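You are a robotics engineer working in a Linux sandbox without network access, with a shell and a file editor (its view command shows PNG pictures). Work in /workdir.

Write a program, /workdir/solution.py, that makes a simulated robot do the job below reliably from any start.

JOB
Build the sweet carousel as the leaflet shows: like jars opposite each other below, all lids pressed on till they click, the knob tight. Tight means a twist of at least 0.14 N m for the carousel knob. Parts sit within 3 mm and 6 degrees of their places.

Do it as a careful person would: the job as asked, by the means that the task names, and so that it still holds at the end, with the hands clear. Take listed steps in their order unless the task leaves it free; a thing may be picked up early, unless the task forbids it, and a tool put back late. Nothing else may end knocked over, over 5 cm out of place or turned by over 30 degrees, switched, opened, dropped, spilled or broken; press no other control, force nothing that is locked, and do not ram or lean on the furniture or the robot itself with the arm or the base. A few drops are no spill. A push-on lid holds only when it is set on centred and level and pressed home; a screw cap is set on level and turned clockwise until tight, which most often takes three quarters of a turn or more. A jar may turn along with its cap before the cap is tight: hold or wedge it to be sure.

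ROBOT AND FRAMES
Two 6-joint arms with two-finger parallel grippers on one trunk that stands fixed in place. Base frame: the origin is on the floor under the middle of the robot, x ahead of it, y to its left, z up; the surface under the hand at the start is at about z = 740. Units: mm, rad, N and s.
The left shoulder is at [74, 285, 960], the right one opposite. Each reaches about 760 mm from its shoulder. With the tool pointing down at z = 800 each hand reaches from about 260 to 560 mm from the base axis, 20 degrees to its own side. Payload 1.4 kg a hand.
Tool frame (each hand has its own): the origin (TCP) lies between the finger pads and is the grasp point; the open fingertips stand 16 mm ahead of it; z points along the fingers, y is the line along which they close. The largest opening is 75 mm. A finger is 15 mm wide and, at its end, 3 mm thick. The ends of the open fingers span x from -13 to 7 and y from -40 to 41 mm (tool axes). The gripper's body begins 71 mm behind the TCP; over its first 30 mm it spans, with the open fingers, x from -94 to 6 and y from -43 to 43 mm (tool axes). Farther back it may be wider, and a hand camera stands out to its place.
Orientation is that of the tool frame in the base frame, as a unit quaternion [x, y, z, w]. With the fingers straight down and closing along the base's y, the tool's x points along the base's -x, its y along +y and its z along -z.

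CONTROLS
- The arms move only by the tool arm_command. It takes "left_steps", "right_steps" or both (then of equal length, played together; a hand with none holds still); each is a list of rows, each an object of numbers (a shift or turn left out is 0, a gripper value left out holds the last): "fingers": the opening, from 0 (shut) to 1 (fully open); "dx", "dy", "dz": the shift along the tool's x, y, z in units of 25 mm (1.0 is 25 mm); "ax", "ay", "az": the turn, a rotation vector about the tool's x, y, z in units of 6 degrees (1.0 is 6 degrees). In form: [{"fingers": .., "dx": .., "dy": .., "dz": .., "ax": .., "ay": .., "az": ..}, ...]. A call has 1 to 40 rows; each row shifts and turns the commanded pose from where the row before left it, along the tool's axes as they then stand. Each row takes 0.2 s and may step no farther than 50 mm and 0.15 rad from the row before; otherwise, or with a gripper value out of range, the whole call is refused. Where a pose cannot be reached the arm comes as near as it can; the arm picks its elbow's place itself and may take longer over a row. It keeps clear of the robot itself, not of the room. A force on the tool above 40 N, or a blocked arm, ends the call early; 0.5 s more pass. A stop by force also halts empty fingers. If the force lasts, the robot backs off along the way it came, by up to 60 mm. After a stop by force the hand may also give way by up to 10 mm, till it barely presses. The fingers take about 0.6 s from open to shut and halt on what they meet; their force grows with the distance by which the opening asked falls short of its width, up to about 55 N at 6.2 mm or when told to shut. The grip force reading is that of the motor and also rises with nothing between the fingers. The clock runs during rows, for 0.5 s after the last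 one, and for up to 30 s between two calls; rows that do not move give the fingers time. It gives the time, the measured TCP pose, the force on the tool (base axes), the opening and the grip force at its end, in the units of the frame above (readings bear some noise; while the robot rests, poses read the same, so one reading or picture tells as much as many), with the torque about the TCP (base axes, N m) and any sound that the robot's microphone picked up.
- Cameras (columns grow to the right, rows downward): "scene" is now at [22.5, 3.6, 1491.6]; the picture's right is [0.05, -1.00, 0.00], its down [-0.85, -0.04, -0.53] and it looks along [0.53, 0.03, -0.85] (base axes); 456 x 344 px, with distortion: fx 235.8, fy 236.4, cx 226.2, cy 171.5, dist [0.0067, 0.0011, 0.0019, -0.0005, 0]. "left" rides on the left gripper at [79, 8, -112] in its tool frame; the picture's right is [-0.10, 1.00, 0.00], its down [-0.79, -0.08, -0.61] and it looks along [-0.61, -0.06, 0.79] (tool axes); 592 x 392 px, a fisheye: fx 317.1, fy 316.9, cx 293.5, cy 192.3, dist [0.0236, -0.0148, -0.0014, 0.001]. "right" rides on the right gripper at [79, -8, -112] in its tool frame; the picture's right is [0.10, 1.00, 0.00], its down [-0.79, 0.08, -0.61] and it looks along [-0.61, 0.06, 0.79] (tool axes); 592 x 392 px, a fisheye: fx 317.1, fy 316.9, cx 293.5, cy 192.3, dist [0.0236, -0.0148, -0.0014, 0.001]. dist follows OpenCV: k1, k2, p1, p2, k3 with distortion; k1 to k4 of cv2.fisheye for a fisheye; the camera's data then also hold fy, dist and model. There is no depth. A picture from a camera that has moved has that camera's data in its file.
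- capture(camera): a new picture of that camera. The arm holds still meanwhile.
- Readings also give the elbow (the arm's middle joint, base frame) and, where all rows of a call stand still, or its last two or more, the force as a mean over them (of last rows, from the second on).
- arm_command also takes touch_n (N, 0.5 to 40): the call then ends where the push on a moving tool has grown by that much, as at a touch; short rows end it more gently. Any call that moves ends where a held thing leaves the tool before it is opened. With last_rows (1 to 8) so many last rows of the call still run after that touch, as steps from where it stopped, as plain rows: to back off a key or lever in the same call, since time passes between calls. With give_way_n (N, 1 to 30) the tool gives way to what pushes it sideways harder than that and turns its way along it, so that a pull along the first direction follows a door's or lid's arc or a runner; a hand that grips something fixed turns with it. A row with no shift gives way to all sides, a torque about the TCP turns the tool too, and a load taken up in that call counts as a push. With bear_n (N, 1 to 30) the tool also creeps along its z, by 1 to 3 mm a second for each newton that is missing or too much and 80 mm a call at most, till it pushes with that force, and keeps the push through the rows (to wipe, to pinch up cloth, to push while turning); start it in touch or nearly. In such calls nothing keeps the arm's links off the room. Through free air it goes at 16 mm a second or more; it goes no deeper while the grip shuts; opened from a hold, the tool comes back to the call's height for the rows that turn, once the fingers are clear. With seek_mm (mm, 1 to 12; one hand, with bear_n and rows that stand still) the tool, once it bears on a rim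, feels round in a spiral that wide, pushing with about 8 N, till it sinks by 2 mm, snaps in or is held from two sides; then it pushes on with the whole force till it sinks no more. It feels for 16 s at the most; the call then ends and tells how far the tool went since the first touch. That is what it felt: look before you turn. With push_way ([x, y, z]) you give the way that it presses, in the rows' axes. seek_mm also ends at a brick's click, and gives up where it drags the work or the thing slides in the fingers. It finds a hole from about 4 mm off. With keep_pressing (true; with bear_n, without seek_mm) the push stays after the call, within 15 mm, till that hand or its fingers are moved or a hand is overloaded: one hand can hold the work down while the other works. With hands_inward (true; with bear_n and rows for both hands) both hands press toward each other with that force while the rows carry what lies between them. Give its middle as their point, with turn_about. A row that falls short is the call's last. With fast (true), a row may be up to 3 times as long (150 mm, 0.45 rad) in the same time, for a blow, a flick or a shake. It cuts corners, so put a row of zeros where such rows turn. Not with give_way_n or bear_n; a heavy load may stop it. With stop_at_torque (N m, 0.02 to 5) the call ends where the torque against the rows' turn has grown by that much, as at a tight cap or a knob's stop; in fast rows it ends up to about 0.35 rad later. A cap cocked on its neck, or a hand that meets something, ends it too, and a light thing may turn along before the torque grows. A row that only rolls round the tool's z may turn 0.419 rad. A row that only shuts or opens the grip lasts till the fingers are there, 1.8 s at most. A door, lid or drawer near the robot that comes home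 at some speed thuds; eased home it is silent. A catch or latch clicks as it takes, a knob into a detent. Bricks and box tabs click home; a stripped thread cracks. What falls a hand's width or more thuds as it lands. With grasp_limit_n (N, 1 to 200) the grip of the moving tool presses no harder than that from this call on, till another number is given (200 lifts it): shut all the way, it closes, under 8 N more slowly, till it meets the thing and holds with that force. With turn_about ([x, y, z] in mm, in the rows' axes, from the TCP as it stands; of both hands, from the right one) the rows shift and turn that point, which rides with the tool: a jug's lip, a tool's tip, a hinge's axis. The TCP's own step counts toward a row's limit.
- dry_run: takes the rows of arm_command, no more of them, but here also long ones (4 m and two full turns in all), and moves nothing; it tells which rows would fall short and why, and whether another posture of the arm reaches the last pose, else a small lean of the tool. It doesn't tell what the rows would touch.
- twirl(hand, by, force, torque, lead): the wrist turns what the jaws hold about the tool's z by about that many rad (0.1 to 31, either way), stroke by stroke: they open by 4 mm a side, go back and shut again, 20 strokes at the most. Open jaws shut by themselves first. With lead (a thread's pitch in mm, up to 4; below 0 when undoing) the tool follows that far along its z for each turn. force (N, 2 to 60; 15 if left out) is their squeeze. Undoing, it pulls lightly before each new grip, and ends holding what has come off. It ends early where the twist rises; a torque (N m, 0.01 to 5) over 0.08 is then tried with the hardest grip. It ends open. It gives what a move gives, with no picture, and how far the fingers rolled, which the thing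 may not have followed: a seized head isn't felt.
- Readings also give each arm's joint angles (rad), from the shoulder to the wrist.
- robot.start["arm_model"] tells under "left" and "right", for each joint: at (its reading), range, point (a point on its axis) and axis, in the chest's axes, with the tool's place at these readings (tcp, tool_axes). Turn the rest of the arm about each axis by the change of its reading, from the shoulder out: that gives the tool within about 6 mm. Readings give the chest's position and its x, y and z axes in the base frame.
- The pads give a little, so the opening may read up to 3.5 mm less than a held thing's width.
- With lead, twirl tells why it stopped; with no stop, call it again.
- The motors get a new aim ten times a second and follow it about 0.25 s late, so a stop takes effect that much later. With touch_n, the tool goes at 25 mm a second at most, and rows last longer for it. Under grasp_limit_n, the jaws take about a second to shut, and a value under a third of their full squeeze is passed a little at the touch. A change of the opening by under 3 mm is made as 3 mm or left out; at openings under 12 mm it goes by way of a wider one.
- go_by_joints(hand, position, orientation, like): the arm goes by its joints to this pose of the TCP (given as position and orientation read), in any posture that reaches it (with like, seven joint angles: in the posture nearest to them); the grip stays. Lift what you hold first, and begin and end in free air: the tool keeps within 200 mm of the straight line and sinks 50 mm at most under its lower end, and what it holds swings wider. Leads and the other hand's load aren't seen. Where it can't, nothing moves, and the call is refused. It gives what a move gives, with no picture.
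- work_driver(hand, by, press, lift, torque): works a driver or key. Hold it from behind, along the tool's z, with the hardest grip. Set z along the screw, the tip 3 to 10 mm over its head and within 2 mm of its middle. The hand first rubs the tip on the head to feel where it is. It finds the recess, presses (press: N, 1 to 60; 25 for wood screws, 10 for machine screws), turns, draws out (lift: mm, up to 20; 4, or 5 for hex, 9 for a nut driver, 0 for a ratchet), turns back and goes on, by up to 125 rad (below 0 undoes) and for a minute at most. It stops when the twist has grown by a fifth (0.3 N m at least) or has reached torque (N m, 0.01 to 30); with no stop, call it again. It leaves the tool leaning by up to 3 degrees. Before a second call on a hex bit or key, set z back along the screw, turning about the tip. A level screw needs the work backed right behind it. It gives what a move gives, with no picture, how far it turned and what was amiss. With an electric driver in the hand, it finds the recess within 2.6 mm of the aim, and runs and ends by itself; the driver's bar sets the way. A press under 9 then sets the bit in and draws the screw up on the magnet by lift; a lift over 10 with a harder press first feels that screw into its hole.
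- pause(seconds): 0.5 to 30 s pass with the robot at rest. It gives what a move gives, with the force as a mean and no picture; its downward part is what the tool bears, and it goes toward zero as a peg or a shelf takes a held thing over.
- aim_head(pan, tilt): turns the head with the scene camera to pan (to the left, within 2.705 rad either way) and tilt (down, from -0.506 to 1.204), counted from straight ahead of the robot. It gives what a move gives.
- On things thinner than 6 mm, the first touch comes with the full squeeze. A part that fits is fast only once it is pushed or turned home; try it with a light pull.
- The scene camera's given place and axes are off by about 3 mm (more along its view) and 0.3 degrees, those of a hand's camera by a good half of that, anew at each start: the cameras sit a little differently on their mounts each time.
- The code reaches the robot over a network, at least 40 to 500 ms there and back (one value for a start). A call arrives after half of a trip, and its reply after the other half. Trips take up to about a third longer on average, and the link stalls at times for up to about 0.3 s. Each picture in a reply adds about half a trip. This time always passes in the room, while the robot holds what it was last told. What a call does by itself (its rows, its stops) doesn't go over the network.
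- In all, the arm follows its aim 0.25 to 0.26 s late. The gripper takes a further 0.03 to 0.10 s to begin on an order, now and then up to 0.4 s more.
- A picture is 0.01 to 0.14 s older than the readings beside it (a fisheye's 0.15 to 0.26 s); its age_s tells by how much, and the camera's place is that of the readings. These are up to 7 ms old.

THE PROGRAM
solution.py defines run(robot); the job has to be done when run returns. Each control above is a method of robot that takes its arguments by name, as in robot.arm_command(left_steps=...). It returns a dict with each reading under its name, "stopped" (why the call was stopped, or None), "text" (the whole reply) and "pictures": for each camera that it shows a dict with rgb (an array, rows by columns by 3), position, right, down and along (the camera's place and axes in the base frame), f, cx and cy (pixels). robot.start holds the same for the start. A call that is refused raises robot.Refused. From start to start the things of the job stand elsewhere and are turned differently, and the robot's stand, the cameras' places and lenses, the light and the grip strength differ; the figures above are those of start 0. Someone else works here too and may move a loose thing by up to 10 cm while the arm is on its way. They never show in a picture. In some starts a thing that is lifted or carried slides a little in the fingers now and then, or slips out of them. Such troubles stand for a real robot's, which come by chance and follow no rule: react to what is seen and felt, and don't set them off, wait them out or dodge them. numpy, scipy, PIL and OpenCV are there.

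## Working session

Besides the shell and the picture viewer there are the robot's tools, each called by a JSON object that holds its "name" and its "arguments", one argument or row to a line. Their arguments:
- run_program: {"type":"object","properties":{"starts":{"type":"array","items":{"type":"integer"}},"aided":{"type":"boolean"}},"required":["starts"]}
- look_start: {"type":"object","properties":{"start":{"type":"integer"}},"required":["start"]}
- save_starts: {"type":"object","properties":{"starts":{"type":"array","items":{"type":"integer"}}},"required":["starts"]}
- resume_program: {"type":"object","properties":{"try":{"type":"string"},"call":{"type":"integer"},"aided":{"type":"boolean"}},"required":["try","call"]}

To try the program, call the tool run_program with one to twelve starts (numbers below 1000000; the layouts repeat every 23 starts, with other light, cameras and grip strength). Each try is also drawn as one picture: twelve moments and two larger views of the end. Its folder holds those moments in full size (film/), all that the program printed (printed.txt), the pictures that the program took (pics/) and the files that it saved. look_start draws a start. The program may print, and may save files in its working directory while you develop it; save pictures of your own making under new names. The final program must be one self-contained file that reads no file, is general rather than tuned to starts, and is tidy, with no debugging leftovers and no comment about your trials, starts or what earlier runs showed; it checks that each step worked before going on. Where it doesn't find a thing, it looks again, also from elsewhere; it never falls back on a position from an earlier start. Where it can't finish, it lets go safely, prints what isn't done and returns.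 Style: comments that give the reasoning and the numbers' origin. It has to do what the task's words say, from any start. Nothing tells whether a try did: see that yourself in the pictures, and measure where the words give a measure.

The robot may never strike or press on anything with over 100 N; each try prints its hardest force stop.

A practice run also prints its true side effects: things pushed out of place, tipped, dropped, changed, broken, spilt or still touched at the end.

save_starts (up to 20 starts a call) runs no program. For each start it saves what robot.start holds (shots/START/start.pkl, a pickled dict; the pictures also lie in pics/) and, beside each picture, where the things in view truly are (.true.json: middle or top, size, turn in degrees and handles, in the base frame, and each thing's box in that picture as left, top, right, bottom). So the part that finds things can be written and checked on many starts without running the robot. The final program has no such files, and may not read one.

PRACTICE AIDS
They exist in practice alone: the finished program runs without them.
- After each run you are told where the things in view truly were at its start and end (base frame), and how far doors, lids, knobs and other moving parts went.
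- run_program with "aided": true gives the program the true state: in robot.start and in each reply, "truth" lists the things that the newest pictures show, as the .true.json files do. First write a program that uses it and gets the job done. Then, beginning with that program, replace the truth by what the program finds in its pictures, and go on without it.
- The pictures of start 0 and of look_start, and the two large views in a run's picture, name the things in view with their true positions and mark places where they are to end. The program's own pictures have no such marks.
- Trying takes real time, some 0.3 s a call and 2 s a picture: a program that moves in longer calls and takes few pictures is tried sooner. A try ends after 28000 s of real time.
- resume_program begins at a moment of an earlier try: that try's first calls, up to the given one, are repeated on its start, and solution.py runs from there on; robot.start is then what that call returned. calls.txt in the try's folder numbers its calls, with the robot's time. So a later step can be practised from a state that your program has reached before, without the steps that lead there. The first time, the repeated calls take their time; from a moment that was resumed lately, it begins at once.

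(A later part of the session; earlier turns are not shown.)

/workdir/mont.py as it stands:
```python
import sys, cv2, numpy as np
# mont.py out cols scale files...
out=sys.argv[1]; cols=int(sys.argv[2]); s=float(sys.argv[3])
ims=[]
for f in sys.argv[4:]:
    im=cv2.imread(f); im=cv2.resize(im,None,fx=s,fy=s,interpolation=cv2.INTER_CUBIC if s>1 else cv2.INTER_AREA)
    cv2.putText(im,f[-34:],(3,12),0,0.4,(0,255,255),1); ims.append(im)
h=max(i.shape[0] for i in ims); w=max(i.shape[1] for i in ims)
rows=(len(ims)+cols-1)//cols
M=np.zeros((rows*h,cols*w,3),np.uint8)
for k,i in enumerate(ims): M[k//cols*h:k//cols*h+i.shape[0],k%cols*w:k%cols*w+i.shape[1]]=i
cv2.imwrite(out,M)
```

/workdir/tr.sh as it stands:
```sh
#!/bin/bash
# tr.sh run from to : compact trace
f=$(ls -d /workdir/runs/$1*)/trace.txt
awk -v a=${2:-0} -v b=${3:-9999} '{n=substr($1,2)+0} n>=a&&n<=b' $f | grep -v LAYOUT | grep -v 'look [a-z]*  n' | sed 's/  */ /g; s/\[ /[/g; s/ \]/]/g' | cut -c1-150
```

{"name": "run_program", "arguments": {
  "starts": [88,90,95,96,97,98,99,100,101,102,103,104],
  "aided": true
}}

```text
start 88: the program ran to its end; ended at 1658 s after 617 calls; force stops 0; side effects: none; picture: runs/053_start88/film.png
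truly, at the start (base frame, mm): carousel foot middle [521.0, 181.0, 850.0], turned -83.0 degrees; nylon washer middle [593.0, 386.0, 744.0], turned -177.0 degrees; large carousel tier middle [479.0, 572.0, 755.0], turned -91.0 degrees; lemon drop jar middle [609.0, 51.0, 774.0], turned -85.0 degrees; grape drop jar middle [603.0, -67.0, 774.0], turned -98.0 degrees; lemon drop jar middle [620.0, -159.0, 774.0], turned 23.0 degrees; grape drop jar middle [605.0, -292.0, 774.0], turned -22.0 degrees; small carousel tier middle [375.0, 368.0, 770.0], turned -90.0 degrees; mint drop jar middle [462.0, 46.0, 768.0], turned -134.0 degrees; mint drop jar middle [316.0, -123.0, 768.0], turned 19.0 degrees; mint drop jar middle [516.0, -99.0, 768.0], turned 30.0 degrees; spindle sleeve middle [636.0, 190.0, 777.0], turned 113.0 degrees; large jar lid middle [308.0, -232.0, 747.0], turned 36.0 degrees; large jar lid middle [381.0, 26.0, 747.0], turned 138.0 degrees; large jar lid middle [417.0, -269.0, 747.0], turned 165.0 degrees; large jar lid middle [423.0, -192.0, 747.0], turned -165.0 degrees
truly, at the end (base frame, mm): large carousel tier middle [521.0, 181.0, 798.0], turned -140.0 degrees; lemon drop jar middle [458.0, 187.0, 820.0], turned -34.0 degrees; grape drop jar middle [527.0, 243.0, 820.0], turned -96.0 degrees; grape drop jar middle [515.0, 116.0, 820.0], turned 72.0 degrees; small carousel tier middle [521.0, 181.0, 918.0], turned -34.0 degrees; mint drop jar middle [562.0, 215.0, 919.0], turned 35.0 degrees; mint drop jar middle [472.0, 199.0, 919.0], turned -53.0 degrees; mint drop jar middle [532.0, 130.0, 919.0], turned 112.0 degrees; large jar lid middle [527.0, 243.0, 853.0], turned -83.0 degrees; large jar lid middle [458.0, 187.0, 853.0], turned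 -57.0 degrees; large jar lid middle [515.0, 116.0, 854.0], turned -21.0 degrees; small jar lid middle [532.0, 130.0, 947.0], turned -150.0 degrees; small jar lid middle [562.0, 215.0, 947.0], turned 147.0 degrees; small jar lid middle [472.0, 199.0, 946.0], turned 88.0 degrees; carousel knob middle [521.0, 181.0, 965.0], turned -78.0 degrees
617 1658s end

start 90: the program ran to its end; ended at 1583 s after 621 calls; force stops 0; side effects: none; picture: runs/053_start90/film.png
truly, at the start (base frame, mm): carousel foot middle [507.0, 82.0, 850.0], turned -94.0 degrees; nylon washer middle [474.0, 229.0, 744.0], turned -171.0 degrees; large carousel tier middle [488.0, 362.0, 755.0], turned -90.0 degrees; lemon drop jar middle [554.0, -92.0, 774.0], turned -99.0 degrees; grape drop jar middle [285.0, -389.0, 774.0], turned -163.0 degrees; lemon drop jar middle [453.0, -172.0, 774.0], turned -81.0 degrees; grape drop jar middle [526.0, -377.0, 774.0], turned 149.0 degrees; small carousel tier middle [317.0, 176.0, 770.0], turned -95.0 degrees; mint drop jar middle [473.0, -37.0, 768.0], turned -93.0 degrees; mint drop jar middle [550.0, -199.0, 768.0], turned 141.0 degrees; mint drop jar middle [240.0, -87.0, 768.0], turned -144.0 degrees; spindle sleeve middle [266.0, 343.0, 777.0], turned 85.0 degrees; large jar lid middle [438.0, -314.0, 747.0], turned -75.0 degrees; large jar lid middle [242.0, 10.0, 747.0], turned 71.0 degrees; large jar lid middle [363.0, -203.0, 747.0], turned 21.0 degrees; large jar lid middle [334.0, -291.0, 747.0], turned 6.0 degrees
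truly, at the end (base frame, mm): carousel foot middle [508.0, 83.0, 850.0], turned -95.0 degrees; large carousel tier middle [508.0, 83.0, 798.0], turned -177.0 degrees; lemon drop jar middle [557.0, 40.0, 820.0], turned 49.0 degrees; grape drop jar middle [551.0, 130.0, 820.0], turned 161.0 degrees; lemon drop jar middle [462.0, 125.0, 820.0], turned -54.0 degrees; grape drop jar middle [466.0, 36.0, 820.0], turned -121.0 degrees; small carousel tier middle [508.0, 83.0, 918.0], turned 32.0 degrees; mint drop jar middle [494.0, 133.0, 919.0], turned -176.0 degrees; mint drop jar middle [561.0, 72.0, 919.0], turned -7.0 degrees; mint drop jar middle [473.0, 44.0, 919.0], turned 22.0 degrees; spindle sleeve middle [508.0, 83.0, 850.0], turned -34.0 degrees; large jar lid middle [551.0, 129.0, 854.0], turned -170.0 degrees; large jar lid middle [462.0, 125.0, 854.0], turned -4.0 degrees; large jar lid middle [466.0, 36.0, 853.0], turned 26.0 degrees; small jar lid middle [473.0, 44.0, 946.0], turned -115.0 degrees; small jar lid middle [561.0, 72.0, 946.0], turned -121.0 degrees
46 138s Starting although it can't find the grape jar.
621 1583s end

start 95: the program ran to its end; ended at 1377 s after 590 calls; force stops 0; side effects: none; picture: runs/053_start95/film.png
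truly, at the start (base frame, mm): carousel foot middle [510.0, 93.0, 850.0], turned -88.0 degrees; nylon washer middle [306.0, 11.0, 744.0], turned -45.0 degrees; large carousel tier middle [418.0, 506.0, 755.0], turned 83.0 degrees; lemon drop jar middle [503.0, -133.0, 774.0], turned 49.0 degrees; grape drop jar middle [595.0, -141.0, 774.0], turned -25.0 degrees; lemon drop jar middle [598.0, -240.0, 774.0], turned -69.0 degrees; grape drop jar middle [486.0, -358.0, 774.0], turned -95.0 degrees; small carousel tier middle [400.0, 280.0, 770.0], turned -84.0 degrees; mint drop jar middle [539.0, -48.0, 768.0], turned -94.0 degrees; mint drop jar middle [410.0, -219.0, 768.0], turned -158.0 degrees; mint drop jar middle [501.0, -255.0, 768.0], turned -138.0 degrees; spindle sleeve middle [676.0, 73.0, 777.0], turned -28.0 degrees; large jar lid middle [377.0, 126.0, 747.0], turned 54.0 degrees; large jar lid middle [404.0, -136.0, 747.0], turned 153.0 degrees; large jar lid middle [360.0, -302.0, 747.0], turned -67.0 degrees; large jar lid middle [309.0, -140.0, 747.0], turned 62.0 degrees
truly, at the end (base frame, mm): large carousel tier middle [510.0, 93.0, 798.0], turned 93.0 degrees; lemon drop jar middle [464.0, 135.0, 820.0], turned 147.0 degrees; grape drop jar middle [466.0, 45.0, 820.0], turned 56.0 degrees; grape drop jar middle [553.0, 139.0, 820.0], turned 174.0 degrees; small carousel tier middle [510.0, 93.0, 918.0], turned -36.0 degrees; mint drop jar middle [552.0, 125.0, 919.0], turned 124.0 degrees; mint drop jar middle [462.0, 112.0, 919.0], turned -48.0 degrees; mint drop jar middle [519.0, 40.0, 919.0], turned 24.0 degrees; large jar lid middle [466.0, 45.0, 853.0], turned 168.0 degrees; large jar lid middle [464.0, 136.0, 855.0], turned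 4.0 degrees; small jar lid middle [519.0, 40.0, 947.0], turned 29.0 degrees; small jar lid middle [462.0, 112.0, 946.0], turned 67.0 degrees; small jar lid middle [551.0, 125.0, 947.0], turned -82.0 degrees; carousel knob middle [510.0, 93.0, 965.0], turned 166.0 degrees
590 1377s end

start 96: the program ran to its end; ended at 1383 s after 561 calls; force stops 0; side effects: none; picture: runs/053_start96/film.png
truly, at the start (base frame, mm): carousel foot middle [493.0, 33.0, 850.0], turned -83.0 degrees; nylon washer middle [296.0, 106.0, 744.0], turned -81.0 degrees; large carousel tier middle [383.0, 448.0, 755.0], turned 173.0 degrees; lemon drop jar middle [466.0, -118.0, 774.0], turned -90.0 degrees; grape drop jar middle [626.0, 32.0, 774.0], turned 99.0 degrees; lemon drop jar middle [375.0, -158.0, 774.0], turned 129.0 degrees; grape drop jar middle [538.0, -306.0, 774.0], turned -62.0 degrees; small carousel tier middle [336.0, 226.0, 770.0], turned -91.0 degrees; mint drop jar middle [543.0, -141.0, 768.0], turned -23.0 degrees; mint drop jar middle [460.0, -209.0, 768.0], turned -101.0 degrees; mint drop jar middle [418.0, -433.0, 768.0], turned -130.0 degrees; spindle sleeve middle [486.0, 182.0, 777.0], turned -131.0 degrees; large jar lid middle [239.0, -146.0, 747.0], turned 161.0 degrees; large jar lid middle [276.0, -234.0, 747.0], turned -167.0 degrees; large jar lid middle [500.0, -407.0, 747.0], turned -166.0 degrees; large jar lid middle [277.0, -308.0, 747.0], turned 44.0 degrees
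truly, at the end (base frame, mm): carousel foot middle [493.0, 33.0, 850.0], turned -84.0 degrees; large carousel tier middle [494.0, 33.0, 798.0], turned 165.0 degrees; lemon drop jar middle [549.0, 65.0, 821.0], turned 77.0 degrees; grape drop jar middle [461.0, 88.0, 820.0], turned 116.0 degrees; lemon drop jar middle [439.0, 1.0, 820.0], turned -160.0 degrees; grape drop jar middle [526.0, -21.0, 820.0], turned 10.0 degrees; small carousel tier middle [493.0, 34.0, 918.0], turned 29.0 degrees; mint drop jar middle [457.0, -4.0, 919.0], turned 92.0 degrees; mint drop jar middle [544.0, 21.0, 919.0], turned 113.0 degrees; mint drop jar middle [481.0, 84.0, 919.0], turned -130.0 degrees; spindle sleeve middle [493.0, 34.0, 850.0], turned -147.0 degrees; large jar lid middle [461.0, 88.0, 853.0], turned -31.0 degrees; large jar lid middle [549.0, 65.0, 854.0], turned 38.0 degrees; large jar lid middle [439.0, 1.0, 853.0], turned 17.0 degrees; small jar lid middle [544.0, 20.0, 947.0], turned 116.0 degrees; small jar lid middle [481.0, 84.0, 947.0], turned -116.0 degrees
415 1064s Trying again, as the right arm was stopped: stopped in row 7 (right hand): the held thing left the tool; the commanded pose is now the measured one.
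561 1383s end

start 97: the program ran to its end; ended at 1474 s after 630 calls; force stops 0; side effects: none; picture: runs/053_start97/film.png
truly, at the start (base frame, mm): carousel foot middle [577.0, 131.0, 850.0], turned -85.0 degrees; nylon washer middle [541.0, 268.0, 744.0], turned -108.0 degrees; large carousel tier middle [500.0, 548.0, 755.0], turned -11.0 degrees; lemon drop jar middle [760.0, 120.0, 774.0], turned 173.0 degrees; grape drop jar middle [651.0, -133.0, 774.0], turned -84.0 degrees; lemon drop jar middle [508.0, -308.0, 774.0], turned -53.0 degrees; grape drop jar middle [648.0, -284.0, 774.0], turned -95.0 degrees; small carousel tier middle [415.0, 325.0, 770.0], turned -88.0 degrees; mint drop jar middle [567.0, -2.0, 768.0], turned -101.0 degrees; mint drop jar middle [407.0, -258.0, 768.0], turned -152.0 degrees; mint drop jar middle [526.0, -198.0, 768.0], turned -174.0 degrees; spindle sleeve middle [610.0, -70.0, 777.0], turned -144.0 degrees; large jar lid middle [429.0, -133.0, 747.0], turned 130.0 degrees; large jar lid middle [331.0, -61.0, 747.0], turned -70.0 degrees; large jar lid middle [328.0, 25.0, 747.0], turned -174.0 degrees; large jar lid middle [404.0, 35.0, 747.0], turned -12.0 degrees
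truly, at the end (base frame, mm): large carousel tier middle [578.0, 131.0, 798.0], turned -55.0 degrees; lemon drop jar middle [590.0, 193.0, 820.0], turned 174.0 degrees; lemon drop jar middle [566.0, 69.0, 820.0], turned 41.0 degrees; grape drop jar middle [516.0, 143.0, 820.0], turned -24.0 degrees; small carousel tier middle [578.0, 131.0, 918.0], turned 141.0 degrees; mint drop jar middle [535.0, 101.0, 919.0], turned -132.0 degrees; mint drop jar middle [627.0, 110.0, 919.0], turned 106.0 degrees; mint drop jar middle [574.0, 183.0, 919.0], turned 174.0 degrees; large jar lid middle [566.0, 69.0, 853.0], turned -99.0 degrees; large jar lid middle [516.0, 143.0, 853.0], turned -50.0 degrees; small jar lid middle [627.0, 110.0, 947.0], turned -143.0 degrees; small jar lid middle [535.0, 101.0, 946.0], turned -74.0 degrees; small jar lid middle [574.0, 183.0, 947.0], turned 173.0 degrees; carousel knob middle [577.0, 131.0, 965.0], turned -65.0 degrees
630 1474s end

start 98: the program ran to its end; ended at 1676 s after 636 calls; force stops 0; side effects: none; picture: runs/053_start98/film.png
truly, at the start (base frame, mm): carousel foot middle [609.0, 93.0, 850.0], turned -88.0 degrees; nylon washer middle [633.0, 321.0, 744.0], turned -161.0 degrees; large carousel tier middle [513.0, 498.0, 755.0], turned 109.0 degrees; lemon drop jar middle [604.0, -44.0, 774.0], turned -155.0 degrees; grape drop jar middle [641.0, -141.0, 774.0], turned -102.0 degrees; lemon drop jar middle [655.0, -241.0, 774.0], turned -78.0 degrees; grape drop jar middle [662.0, -351.0, 774.0], turned -50.0 degrees; small carousel tier middle [416.0, 274.0, 770.0], turned -91.0 degrees; mint drop jar middle [555.0, -296.0, 768.0], turned -21.0 degrees; mint drop jar middle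 [530.0, -137.0, 768.0], turned -85.0 degrees; mint drop jar middle [546.0, -204.0, 768.0], turned -89.0 degrees; spindle sleeve middle [456.0, 27.0, 777.0], turned -36.0 degrees; large jar lid middle [426.0, 99.0, 747.0], turned -74.0 degrees; large jar lid middle [499.0, -60.0, 747.0], turned 110.0 degrees; large jar lid middle [408.0, -304.0, 747.0], turned 142.0 degrees; large jar lid middle [552.0, -407.0, 747.0], turned 128.0 degrees
truly, at the end (base frame, mm): carousel foot middle [609.0, 93.0, 850.0], turned -88.0 degrees; large carousel tier middle [610.0, 93.0, 798.0], turned 10.0 degrees; grape drop jar middle [646.0, 144.0, 821.0], turned 117.0 degrees; lemon drop jar middle [557.0, 129.0, 820.0], turned -143.0 degrees; grape drop jar middle [574.0, 41.0, 820.0], turned -90.0 degrees; small carousel tier middle [610.0, 93.0, 918.0], turned -104.0 degrees; mint drop jar middle [657.0, 68.0, 919.0], turned 162.0 degrees; mint drop jar middle [565.0, 65.0, 919.0], turned 11.0 degrees; mint drop jar middle [610.0, 145.0, 919.0], turned 9.0 degrees; large jar lid middle [573.0, 41.0, 853.0], turned -176.0 degrees; large jar lid middle [557.0, 129.0, 853.0], turned 74.0 degrees; small jar lid middle [565.0, 65.0, 946.0], turned 112.0 degrees; small jar lid middle [657.0, 68.0, 947.0], turned 143.0 degrees; small jar lid middle [609.0, 145.0, 947.0], turned -15.0 degrees; carousel knob middle [609.0, 93.0, 965.0], turned -139.0 degrees
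636 1676s end

start 99: the program ran to its end; ended at 566 s after 203 calls; force stops 0; side effects: none; picture: runs/053_start99/film.png
truly, at the start (base frame, mm): carousel foot middle [502.0, 162.0, 850.0], turned -85.0 degrees; nylon washer middle [292.0, 140.0, 744.0], turned 88.0 degrees; large carousel tier middle [418.0, 495.0, 755.0], turned -73.0 degrees; lemon drop jar middle [443.0, 22.0, 774.0], turned -167.0 degrees; grape drop jar middle [458.0, -82.0, 774.0], turned -166.0 degrees; lemon drop jar middle [567.0, -154.0, 774.0], turned -99.0 degrees; grape drop jar middle [533.0, -253.0, 774.0], turned 93.0 degrees; small carousel tier middle [312.0, 290.0, 770.0], turned -87.0 degrees; mint drop jar middle [555.0, 300.0, 768.0], turned -49.0 degrees; mint drop jar middle [264.0, -71.0, 768.0], turned -167.0 degrees; mint drop jar middle [390.0, -197.0, 768.0], turned 68.0 degrees; spindle sleeve middle [373.0, 105.0, 777.0], turned -180.0 degrees; large jar lid middle [538.0, 9.0, 747.0], turned 89.0 degrees; large jar lid middle [531.0, -341.0, 747.0], turned -101.0 degrees; large jar lid middle [342.0, -66.0, 747.0], turned 21.0 degrees; large jar lid middle [249.0, -173.0, 747.0], turned -145.0 degrees
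truly, at the end (base frame, mm): carousel foot middle [508.0, 160.0, 850.0], turned -85.0 degrees; large carousel tier middle [508.0, 160.0, 798.0], turned -125.0 degrees; lemon drop jar middle [443.0, 22.0, 774.0], turned -167.0 degrees; grape drop jar middle [458.0, -82.0, 774.0], turned -166.0 degrees; lemon drop jar middle [567.0, -154.0, 774.0], turned -99.0 degrees; grape drop jar middle [533.0, -253.0, 774.0], turned 93.0 degrees; small carousel tier middle [312.0, 290.0, 770.0], turned -87.0 degrees; mint drop jar middle [468.0, 329.0, 768.0], turned -66.0 degrees; mint drop jar middle [264.0, -71.0, 768.0], turned -167.0 degrees; mint drop jar middle [390.0, -197.0, 768.0], turned 68.0 degrees; spindle sleeve middle [373.0, 105.0, 777.0], turned -180.0 degrees; large jar lid middle [538.0, 9.0, 747.0], turned 89.0 degrees; large jar lid middle [531.0, -341.0, 747.0], turned -101.0 degrees; large jar lid middle [342.0, -66.0, 747.0], turned 21.0 degrees; large jar lid middle [249.0, -173.0, 747.0], turned -145.0 degrees; small jar lid middle [308.0, 10.0, 747.0], turned -79.0 degrees
56 163s Starting although it can't find the white lid, knob, mint jar.
130 320s Trying again, as the large tier doesn't sit in its place.
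132 328s Trying again, as no arm can bring the large tier to its place.
134 335s Trying again, as no arm can bring the large tier to its place.
136 342s Trying again, as no arm can bring the large tier to its place.
196 533s Trying again, as can't find the mint jar.
198 543s Trying again, as no arm can bring the large tier to its place.
200 551s Trying again, as no arm can bring the large tier to its place.
202 558s GIVING UP no arm can bring the large tier to its place
203 566s end

start 100: the program ran to its end; ended at 1633 s after 609 calls; force stops 0; side effects: none; picture: runs/053_start100/film.png
truly, at the start (base frame, mm): carousel foot middle [496.0, 92.0, 850.0], turned -90.0 degrees; nylon washer middle [365.0, 24.0, 744.0], turned -129.0 degrees; large carousel tier middle [458.0, 442.0, 755.0], turned -82.0 degrees; lemon drop jar middle [539.0, -41.0, 774.0], turned -97.0 degrees; grape drop jar middle [564.0, -152.0, 774.0], turned -105.0 degrees; lemon drop jar middle [527.0, -241.0, 774.0], turned 127.0 degrees; grape drop jar middle [532.0, -368.0, 774.0], turned 166.0 degrees; small carousel tier middle [325.0, 268.0, 770.0], turned -90.0 degrees; mint drop jar middle [450.0, -56.0, 768.0], turned 123.0 degrees; mint drop jar middle [446.0, -187.0, 768.0], turned -17.0 degrees; mint drop jar middle [348.0, -80.0, 768.0], turned 172.0 degrees; spindle sleeve middle [464.0, 210.0, 777.0], turned 120.0 degrees; large jar lid middle [246.0, -127.0, 747.0], turned -180.0 degrees; large jar lid middle [251.0, 127.0, 747.0], turned -34.0 degrees; large jar lid middle [235.0, -35.0, 747.0], turned -80.0 degrees; large jar lid middle [442.0, -278.0, 747.0], turned -101.0 degrees
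truly, at the end (base frame, mm): carousel foot middle [496.0, 92.0, 850.0], turned -90.0 degrees; large carousel tier middle [496.0, 92.0, 798.0], turned -86.0 degrees; lemon drop jar middle [449.0, 135.0, 820.0], turned 136.0 degrees; grape drop jar middle [539.0, 140.0, 821.0], turned 133.0 degrees; lemon drop jar middle [543.0, 49.0, 820.0], turned -67.0 degrees; grape drop jar middle [453.0, 45.0, 820.0], turned -114.0 degrees; small carousel tier middle [496.0, 92.0, 918.0], turned 34.0 degrees; mint drop jar middle [480.0, 142.0, 919.0], turned 68.0 degrees; mint drop jar middle [549.0, 83.0, 919.0], turned -172.0 degrees; mint drop jar middle [462.0, 53.0, 919.0], turned -56.0 degrees; spindle sleeve middle [496.0, 92.0, 850.0], turned 144.0 degrees; large jar lid middle [453.0, 45.0, 853.0], turned 131.0 degrees; large jar lid middle [449.0, 135.0, 853.0], turned 153.0 degrees; large jar lid middle [539.0, 140.0, 854.0], turned 164.0 degrees; small jar lid middle [549.0, 83.0, 947.0], turned -47.0 degrees; small jar lid middle [480.0, 142.0, 947.0], turned -76.0 degrees
609 1632s end

start 101: the program ran to its end; ended at 1411 s after 600 calls; force stops 0; side effects: none; picture: runs/053_start101/film.png
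truly, at the start (base frame, mm): carousel foot middle [553.0, 153.0, 850.0], turned -89.0 degrees; nylon washer middle [547.0, 353.0, 744.0], turned -149.0 degrees; large carousel tier middle [414.0, 558.0, 755.0], turned -88.0 degrees; lemon drop jar middle [593.0, 0.0, 774.0], turned -111.0 degrees; grape drop jar middle [604.0, -90.0, 774.0], turned -83.0 degrees; lemon drop jar middle [523.0, -102.0, 774.0], turned 1.0 degrees; grape drop jar middle [489.0, -341.0, 774.0], turned -4.0 degrees; small carousel tier middle [420.0, 348.0, 770.0], turned -92.0 degrees; mint drop jar middle [423.0, 25.0, 768.0], turned 37.0 degrees; mint drop jar middle [357.0, 137.0, 768.0], turned 81.0 degrees; mint drop jar middle [538.0, -240.0, 768.0], turned 36.0 degrees; spindle sleeve middle [321.0, 27.0, 777.0], turned -162.0 degrees; large jar lid middle [373.0, -216.0, 747.0], turned 98.0 degrees; large jar lid middle [313.0, -307.0, 747.0], turned -35.0 degrees; large jar lid middle [366.0, -71.0, 747.0], turned 124.0 degrees; large jar lid middle [399.0, -283.0, 747.0], turned -91.0 degrees
truly, at the end (base frame, mm): large carousel tier middle [554.0, 153.0, 798.0], turned -148.0 degrees; grape drop jar middle [568.0, 214.0, 820.0], turned -94.0 degrees; lemon drop jar middle [492.0, 167.0, 820.0], turned 54.0 degrees; grape drop jar middle [539.0, 91.0, 820.0], turned 92.0 degrees; small carousel tier middle [554.0, 153.0, 918.0], turned -25.0 degrees; mint drop jar middle [573.0, 104.0, 919.0], turned -156.0 degrees; mint drop jar middle [501.0, 163.0, 919.0], turned 175.0 degrees; mint drop jar middle [587.0, 194.0, 919.0], turned -46.0 degrees; large jar lid middle [492.0, 167.0, 853.0], turned -135.0 degrees; large jar lid middle [568.0, 214.0, 854.0], turned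 -156.0 degrees; large jar lid middle [539.0, 91.0, 853.0], turned -116.0 degrees; small jar lid middle [501.0, 163.0, 946.0], turned 110.0 degrees; small jar lid middle [573.0, 104.0, 946.0], turned -28.0 degrees; small jar lid middle [587.0, 194.0, 947.0], turned -115.0 degrees; carousel knob middle [553.0, 153.0, 965.0], turned -9.0 degrees
327 718s Trying again, as the left arm was stopped: stopped in row 7 (left hand): the held thing left the tool; the commanded pose is now the measured one.
600 1411s end

start 102: the program ran to its end; ended at 1385 s after 602 calls; force stops 0; side effects: none; picture: runs/053_start102/film.png
truly, at the start (base frame, mm): carousel foot middle [470.0, 50.0, 850.0], turned -90.0 degrees; nylon washer middle [315.0, 95.0, 744.0], turned 76.0 degrees; large carousel tier middle [422.0, 396.0, 755.0], turned -73.0 degrees; lemon drop jar middle [555.0, -83.0, 774.0], turned -97.0 degrees; grape drop jar middle [424.0, -413.0, 774.0], turned -140.0 degrees; lemon drop jar middle [493.0, -260.0, 774.0], turned 6.0 degrees; grape drop jar middle [455.0, -76.0, 774.0], turned -101.0 degrees; small carousel tier middle [325.0, 218.0, 770.0], turned -90.0 degrees; mint drop jar middle [431.0, -168.0, 768.0], turned 91.0 degrees; mint drop jar middle [672.0, 60.0, 768.0], turned 70.0 degrees; mint drop jar middle [563.0, -388.0, 768.0], turned -35.0 degrees; spindle sleeve middle [301.0, -12.0, 777.0], turned -123.0 degrees; large jar lid middle [222.0, 29.0, 747.0], turned 54.0 degrees; large jar lid middle [252.0, -234.0, 747.0], turned -116.0 degrees; large jar lid middle [376.0, -324.0, 747.0], turned -178.0 degrees; large jar lid middle [282.0, -120.0, 747.0], turned -10.0 degrees
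truly, at the end (base frame, mm): carousel foot middle [470.0, 50.0, 850.0], turned -90.0 degrees; large carousel tier middle [471.0, 50.0, 798.0], turned -85.0 degrees; lemon drop jar middle [513.0, 100.0, 821.0], turned 96.0 degrees; grape drop jar middle [520.0, 10.0, 820.0], turned 12.0 degrees; lemon drop jar middle [430.0, 0.0, 820.0], turned 16.0 degrees; grape drop jar middle [422.0, 90.0, 820.0], turned -146.0 degrees; small carousel tier middle [471.0, 50.0, 918.0], turned -84.0 degrees; mint drop jar middle [452.0, 99.0, 919.0], turned 95.0 degrees; mint drop jar middle [523.0, 43.0, 919.0], turned -71.0 degrees; mint drop jar middle [437.0, 8.0, 919.0], turned 12.0 degrees; spindle sleeve middle [470.0, 50.0, 850.0], turned -114.0 degrees; large jar lid middle [430.0, 0.0, 853.0], turned -166.0 degrees; large jar lid middle [422.0, 90.0, 853.0], turned 84.0 degrees; large jar lid middle [513.0, 100.0, 854.0], turned 51.0 degrees; small jar lid middle [452.0, 99.0, 947.0], turned -24.0 degrees; small jar lid middle [522.0, 43.0, 948.0], turned -84.0 degrees
305 674s Trying again, as the right arm was stopped: stopped in row 6 (right hand): the held thing left the tool; the commanded pose is now the measured one.
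602 1385s end

start 103: the program ran to its end; ended at 1618 s after 608 calls; force stops 0; side effects: none; picture: runs/053_start103/film.png
truly, at the start (base frame, mm): carousel foot middle [403.0, 474.0, 850.0], turned -45.0 degrees; nylon washer middle [353.0, 241.0, 744.0], turned -66.0 degrees; large carousel tier middle [101.0, 752.0, 755.0], turned 21.0 degrees; lemon drop jar middle [598.0, 422.0, 774.0], turned -129.0 degrees; grape drop jar middle [498.0, 304.0, 774.0], turned -113.0 degrees; lemon drop jar middle [655.0, 314.0, 774.0], turned -39.0 degrees; grape drop jar middle [661.0, 114.0, 774.0], turned -109.0 degrees; small carousel tier middle [190.0, 510.0, 770.0], turned -41.0 degrees; mint drop jar middle [506.0, 561.0, 768.0], turned -130.0 degrees; mint drop jar middle [741.0, 266.0, 768.0], turned -125.0 degrees; mint drop jar middle [573.0, 345.0, 768.0], turned -54.0 degrees; spindle sleeve middle [521.0, 437.0, 777.0], turned 39.0 degrees; large jar lid middle [403.0, 206.0, 747.0], turned -131.0 degrees; large jar lid middle [293.0, 398.0, 747.0], turned -146.0 degrees; large jar lid middle [587.0, 230.0, 747.0], turned 21.0 degrees; large jar lid middle [449.0, 119.0, 747.0], turned -14.0 degrees
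truly, at the end (base frame, mm): carousel foot middle [403.0, 474.0, 850.0], turned -45.0 degrees; large carousel tier middle [404.0, 474.0, 798.0], turned -108.0 degrees; grape drop jar middle [376.0, 530.0, 820.0], turned -101.0 degrees; lemon drop jar middle [346.0, 445.0, 820.0], turned -56.0 degrees; grape drop jar middle [432.0, 417.0, 820.0], turned 34.0 degrees; small carousel tier middle [404.0, 474.0, 918.0], turned -72.0 degrees; mint drop jar middle [457.0, 478.0, 920.0], turned 68.0 degrees; mint drop jar middle [381.0, 427.0, 919.0], turned -13.0 degrees; mint drop jar middle [376.0, 519.0, 919.0], turned 4.0 degrees; large jar lid middle [346.0, 445.0, 853.0], turned -5.0 degrees; large jar lid middle [432.0, 417.0, 853.0], turned 154.0 degrees; small jar lid middle [456.0, 478.0, 947.0], turned 5.0 degrees; small jar lid middle [381.0, 427.0, 946.0], turned 73.0 degrees; small jar lid middle [376.0, 519.0, 946.0], turned -69.0 degrees; carousel knob middle [403.0, 474.0, 965.0], turned -157.0 degrees
608 1618s end

start 104: the program ran to its end; ended at 1428 s after 618 calls; force stops 0; side effects: none; picture: runs/053_start104/film.png
truly, at the start (base frame, mm): carousel foot middle [547.0, 164.0, 850.0], turned -93.0 degrees; nylon washer middle [553.0, -79.0, 744.0], turned -2.0 degrees; large carousel tier middle [523.0, 490.0, 755.0], turned -82.0 degrees; lemon drop jar middle [615.0, 28.0, 774.0], turned -83.0 degrees; grape drop jar middle [526.0, 6.0, 774.0], turned -178.0 degrees; lemon drop jar middle [380.0, -214.0, 774.0], turned -170.0 degrees; grape drop jar middle [605.0, -159.0, 774.0], turned 70.0 degrees; small carousel tier middle [359.0, 303.0, 770.0], turned -93.0 degrees; mint drop jar middle [290.0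, 12.0, 768.0], turned 94.0 degrees; mint drop jar middle [525.0, -244.0, 768.0], turned -79.0 degrees; mint drop jar middle [508.0, -164.0, 768.0], turned -160.0 degrees; spindle sleeve middle [688.0, 172.0, 777.0], turned -43.0 degrees; large jar lid middle [436.0, 39.0, 747.0], turned 39.0 degrees; large jar lid middle [401.0, 165.0, 747.0], turned -108.0 degrees; large jar lid middle [400.0, -48.0, 747.0], turned -95.0 degrees; large jar lid middle [614.0, -257.0, 747.0], turned -163.0 degrees
truly, at the end (base frame, mm): large carousel tier middle [548.0, 164.0, 798.0], turned -148.0 degrees; lemon drop jar middle [562.0, 226.0, 821.0], turned -137.0 degrees; grape drop jar middle [487.0, 178.0, 820.0], turned -144.0 degrees; lemon drop jar middle [534.0, 101.0, 820.0], turned -99.0 degrees; small carousel tier middle [548.0, 165.0, 918.0], turned -24.0 degrees; mint drop jar middle [567.0, 116.0, 919.0], turned -86.0 degrees; mint drop jar middle [580.0, 206.0, 920.0], turned -156.0 degrees; mint drop jar middle [496.0, 175.0, 919.0], turned -51.0 degrees; large jar lid middle [534.0, 100.0, 853.0], turned 147.0 degrees; large jar lid middle [486.0, 178.0, 853.0], turned -2.0 degrees; large jar lid middle [562.0, 226.0, 854.0], turned 110.0 degrees; small jar lid middle [567.0, 116.0, 946.0], turned -42.0 degrees; small jar lid middle [496.0, 175.0, 946.0], turned 117.0 degrees; small jar lid middle [580.0, 206.0, 947.0], turned 153.0 degrees; carousel knob middle [547.0, 164.0, 965.0], turned -96.0 degrees
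618 1428s end
```

```bash
cd /workdir && ./tr.sh 053_start99 0 140
```

```text
[4 10s] look scene lt0:0.8/0*999 st0:0.9/0*999 ff0:1.0/0*999 bl0:1.0/0*999 bl1:1.0/0*999 bl2:1.0/0*999 gj0:0.9/0*999 gj1:0.9/0*999 lj0:1.0/0*999 lj1:0
[8 23s] look left wl3:0.6/0*999 n 14
[13 40s] look right mj2:0.0/0 wl3:0.0/0 n 12
[14 40s] lose wl3[848 181 740]
[14 40s] look scene wl3:0.0/0! n 11
[17 55s] lose mj2[596 324 740]
[17 55s] look left mj2:0.0/5! n 4
[21 60s] look left ff0:0.5/0 n 4
[42 123s] look right st0:0.6/0 n 14
[47 138s] look scene wl3:0.6/0*294 n 18
[50 146s] lose wl3[569 88 740]
[50 146s] look left lt0:1.0/3*12 wl3:0.0/0! n 10
[52 148s] look scene lt0:0.8/2*11 wl3:0.7/0*360 n 18
[56 163s] lose wl3[626 -267 740]
[56 163s] look right wl3:0.0/0! n 5
[56 163s] PRINT Starting although it can't find the white lid, knob, mint jar.
[56 163s] CHECKPOINT 0
[56 163s] hand_on mj0[557 298 740] left 53 left 38 ()
[56 163s] bring left mj0[557 298 740] 53 seat[469 327 740]
[59 177s] look left ff0:0.5/2 n 3
[61 180s] look left ff0:0.0/1 n 2
[62 182s] reach left miss [-0.4 -1.7 -1.3] hd 14 down 53 q3 2.11 err[1.9 -1.6 0.5] t0
[66 189s] look left mj0:1.0/0 wl1:0.6/0 n 4
[66 189s] inspect [-2. 1.3 29.9] sd 0.00 tilt 0.4 err[3.1 -0.8 -0.6] t0 
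[68 193s] lower [2.1 0.6 -0.1] hd -7 q3 2.53
[70 196s] hand_on ww0[293 139 740] left 32 left 50
[70 196s] bring left ww0[293 139 740] 32 seat[369 2 740]
[72 207s] look left ff0:0.6/0 bl1:0.0/0 n 11
[74 211s] look left ww0:0.6/0 ss0:0.5/0 n 6
[75 213s] reach left miss [-0.9 0.1 0.3] hd -14 down 32 q3 2.70 err[1.4 -0.7 0.] t0
[79 220s] look left lj1:0.6/0 ww0:0.8/0 n 11
[79 220s] inspect [-0.6 0.3 30.8] sd 0.00 tilt 0.2 err[1.3 -1.8 -0.2] t0 
[81 224s] lower [2.1 0.1 -0.4] hd 22 q3 2.03
[83 227s] bring left ww0[371 2 740] 50 seat[504 160 775]
[85 234s] look left ff0:0.5/0 wl1:0.0/0 n 12
[87 236s] look left ff0:0.5/0 n 11
[88 238s] reach left miss [0.2 -0.7 -0.5] hd 7 down 50 q3 2.38 err[1. -1.2 0.] t0
[92 247s] look left ww0:0.7/0 n 4
[92 247s] inspect [-2.3 0.3 216.7] sd 0.78 tilt 0.2 err[1.9 -1.4 0.7] t0 err[2.3 -1.7 0.5] t0
[94 249s] look left ww0:0.6/0 n 4
[95 249s] inspect [-0.7 1.2 196.5] sd 0.91 tilt 0.1 err[1.4 -1.4 0.5] t0 err[2. -1.6 0.5] t0
[98 254s] in [0.6 -0.7 177.8]
[100 259s] wiggle [1.1 0.6 -5.4]
[100 259s] in [-0.9 0.7 165.6]
[101 262s] lower [1.2 -0.2 79.2] hd -0 q3 2.16
[106 269s] fitted ww0 [0.4 0.6 0.2] tilt 1.7 share 0.94 err[1.6 -1.3 0.2] t0
[106 269s] PRINT Done the washer
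[106 269s] CHECKPOINT 1
[106 269s] bring left lt0[421 495 740] 56 seat[504 160 783]
[111 282s] reach left miss [-0. 2.2 -0.8] hd 0 down 56 q3 2.57 err[3.4 -0.2 0.] t0
[115 293s] look left lt0:0.7/0 n 2
[116 293s] look scene lt0:0.9/0 n 17
[116 293s] inspect [-0.3 -1.3 207.9] sd 0.44 tilt 0.4 err[0.7 -0.9 0.9] t0 err[2. -1.6 0.5] t0
[118 296s] look left lt0:0.7/0 n 3
[119 296s] look scene lt0:0.9/0 n 17
[119 296s] inspect [0.1 0.6 187.3] sd 0.39 tilt 0.3 err[1.1 -1. 0.3] t0 err[2.1 -1.7 0.5] t0
[120 299s] in [0. 1. 170.1]
[121 300s] in [0.2 -1.3 159.8]
[122 306s] lower [8.3 -2.8 13.6] hd 0 q3 2.33
[125 310s] look left lt0:0.5/3 ff0:0.5/0 n 6
[127 314s] look left lt0:0.0/10 ff0:0.0/0 n 5
[128 314s] spin lt0 -6
[128 314s] look scene lt0:0.9/0*6 wl3:0.6/0*236 n 15
[130 320s] look left ff0:0.0/0 n 11
[130 320s] PRINT Trying again, as the large tier doesn't sit in its place.
[132 328s] look left ff0:0.0/0 n 12
[132 328s] PRINT Trying again, as no arm can bring the large tier to its place.
[134 335s] look left ff0:0.0/0 n 12
[134 335s] PRINT Trying again, as no arm can bring the large tier to its place.
[136 342s] look left ff0:0.0/0 n 12
[136 342s] PRINT Trying again, as no arm can bring the large tier to its place.
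[137 349s] lose st0[314 290 740]
[137 349s] lose bl0[341 -306 740]
[137 349s] lose bl1[316 -197 740]
[137 349s] lose bl2[309 9 740]
[137 349s] lose gj0[533 -256 740]
[137 349s] lose gj1[460 -83 740]
[137 349s] lose lj0[568 -157 740]
[137 349s] lose lj1[445 20 740]
[137 349s] lose mj0[470 328 740]
[137 349s] lose mj1[391 -198 740]
[137 349s] lose wl0[343 -67 740]
[137 349s] lose wl1[540 7 740]
[137 349s] lose wl2[532 -344 740]
[137 349s] lose ss0[375 105 740]
[137 349s] lose wl3[397 -330 740]
[138 349s] look scene ff0:0.0/0 mj2:0.0/0*181 wl1:0.6/0*85 wl2:0.5/0*143 wl3:0.7/0*84 n 16
[140 359s] lose mj2[417 301 763]
[140 359s] look left ff0:0.0/2 mj2:0.0/0*22! wl1:0.0/0 n 8
```

View /workdir/runs/053_start99/film.png

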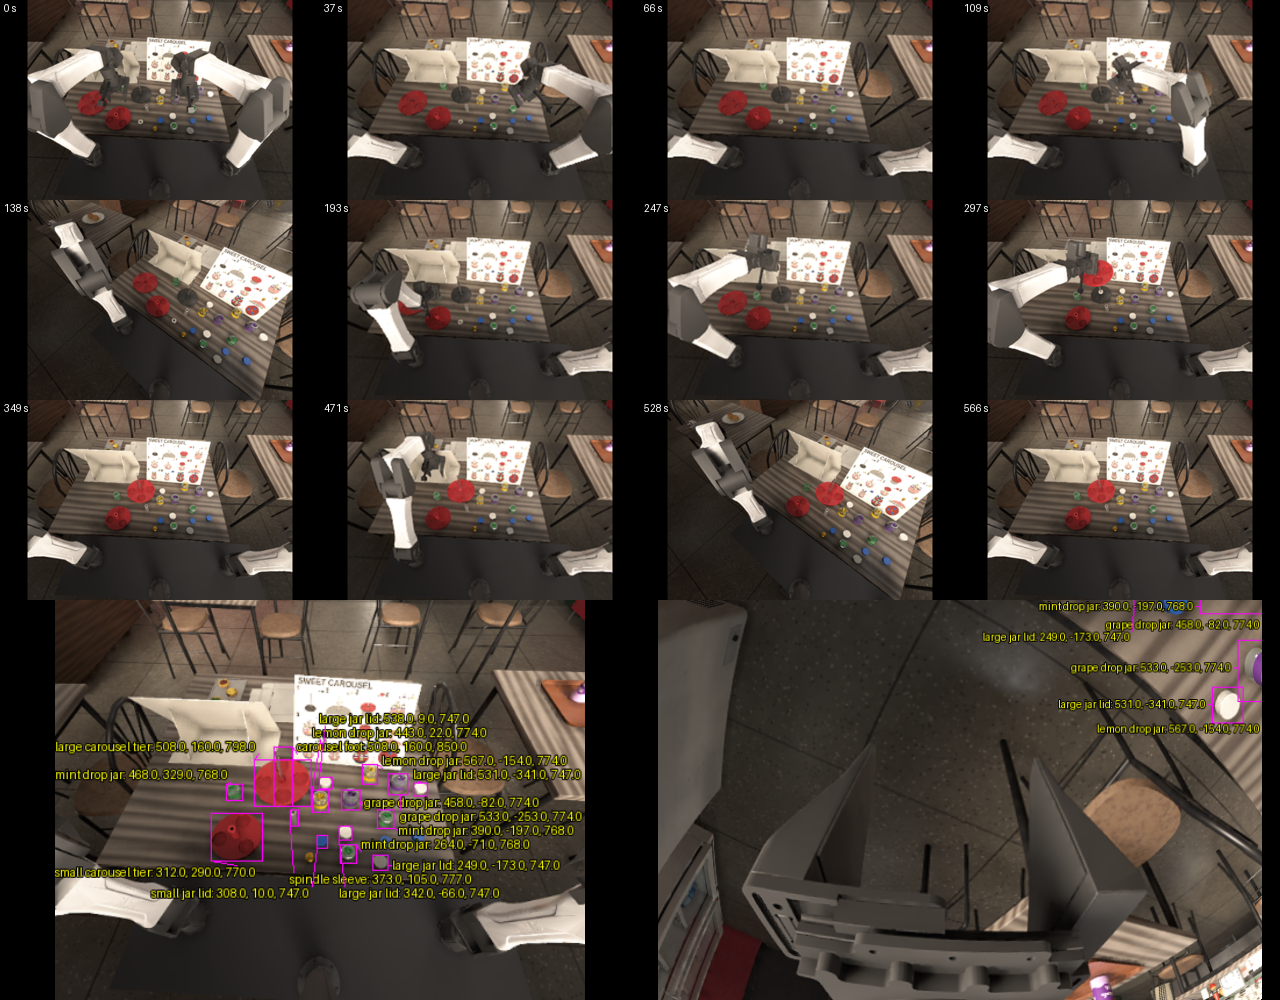

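```bash
cd /workdir && ls runs/053_start99/ | head -100 | tr '\n' ' '; cd runs/053_start99 && python ../../mont.py ../../v/a.png 2 1 o004.jpg o008.jpg o013.jpg o125.jpg o127.jpg o128.jpg; cat ../../dev/replay.py ../../dev/ck.py
```

```text
calls.txt ck_0.pkl ck_1.pkl film film.png log.pkl o004.jpg o006.jpg o008.jpg o011.jpg o013.jpg o014.jpg o017.jpg o019.jpg o021.jpg o023.jpg o025.jpg o027.jpg o029.jpg o031.jpg o033.jpg o036.jpg o038.jpg o040.jpg o042.jpg o044.jpg o047.jpg o050.jpg o052.jpg o056.jpg o059.jpg o061.jpg o066.jpg o072.jpg o074.jpg o079.jpg o085.jpg o087.jpg o092.jpg o094.jpg o095.jpg o104.jpg o106.jpg o108.jpg o110.jpg o115.jpg o116.jpg o118.jpg o119.jpg o125.jpg o127.jpg o128.jpg o130.jpg o132.jpg o134.jpg o136.jpg o138.jpg o140.jpg o143.jpg o146.jpg o149.jpg o152.jpg o155.jpg o158.jpg o161.jpg o163.jpg o165.jpg o167.jpg o170.jpg o172.jpg o174.jpg o176.jpg o178.jpg o181.jpg o183.jpg o185.jpg o187.jpg o189.jpg o192.jpg o195.jpg o198.jpg o200.jpg o202.jpg pics printed.txt solution.py trace.txt # usage: exec after setting RUN; gives Rep (a robot that feeds the logged replies) and the harness
import glob,os,pickle
os.makedirs('/tmp/rep',exist_ok=True); os.chdir('/tmp/rep')
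exec(compile(''.join(open(f).read() for f in sorted(glob.glob('/workdir/src/*.py'))+['/workdir/dev/tap.py','/workdir/dev/xp.py']),'sol','exec'))
class End(Exception): pass
class Rep:
    class Refused(Exception): pass
    def __init__(s,run,upto=10**9): s.L=pickle.load(open(glob.glob(f'/workdir/runs/{run}*/log.pkl')[0],'rb')); s.start=s.L[0][2]; s.i=0; s.upto=upto
    def __getattr__(s,name):
        def f(**k):
            s.i+=1
            if s.i>=len(s.L) or s.i>s.upto or s.L[s.i][0]!=name: raise End((s.i,name))
            return s.L[s.i][2]
        return f
import pickle,glob,sys
exec(''.join(open(f).read() for f in sorted(glob.glob('/workdir/src/*.py'))))
np.set_printoptions(suppress=True,precision=1,linewidth=200)
class Upk(pickle.Unpickler):
    def persistent_load(s,i): return None if i=='tap' else KINDS[i[5:]] if i.startswith('kind:') else UPTURNED[i[5:]] if i.startswith('kinx:') else globals()[i]
def ck(run,k): return Upk(open(f'/workdir/runs/{run}/ck_{k}.pkl','rb')).load()[1]
def why(pl,T,op,spared):
    out=[]
    for nm,B in zip(('fing','rest'),pl.blobs_at(T,op)):
        keep=[i for i,o in enumerate(pl.owners) if nm=='rest' or not any(o is s for s in spared)]
        G=gaps(B,pl.blobs[keep]); i,j=np.unravel_index(G.argmin(),G.shape); o=pl.owners[keep[j]]
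        out.append('%s[%d] %s %.0f easel %.0f'%(nm,i,getattr(o,'name',o),G.min(),pl.easel_room(B).min()))
    return ' | '.join(out)
```

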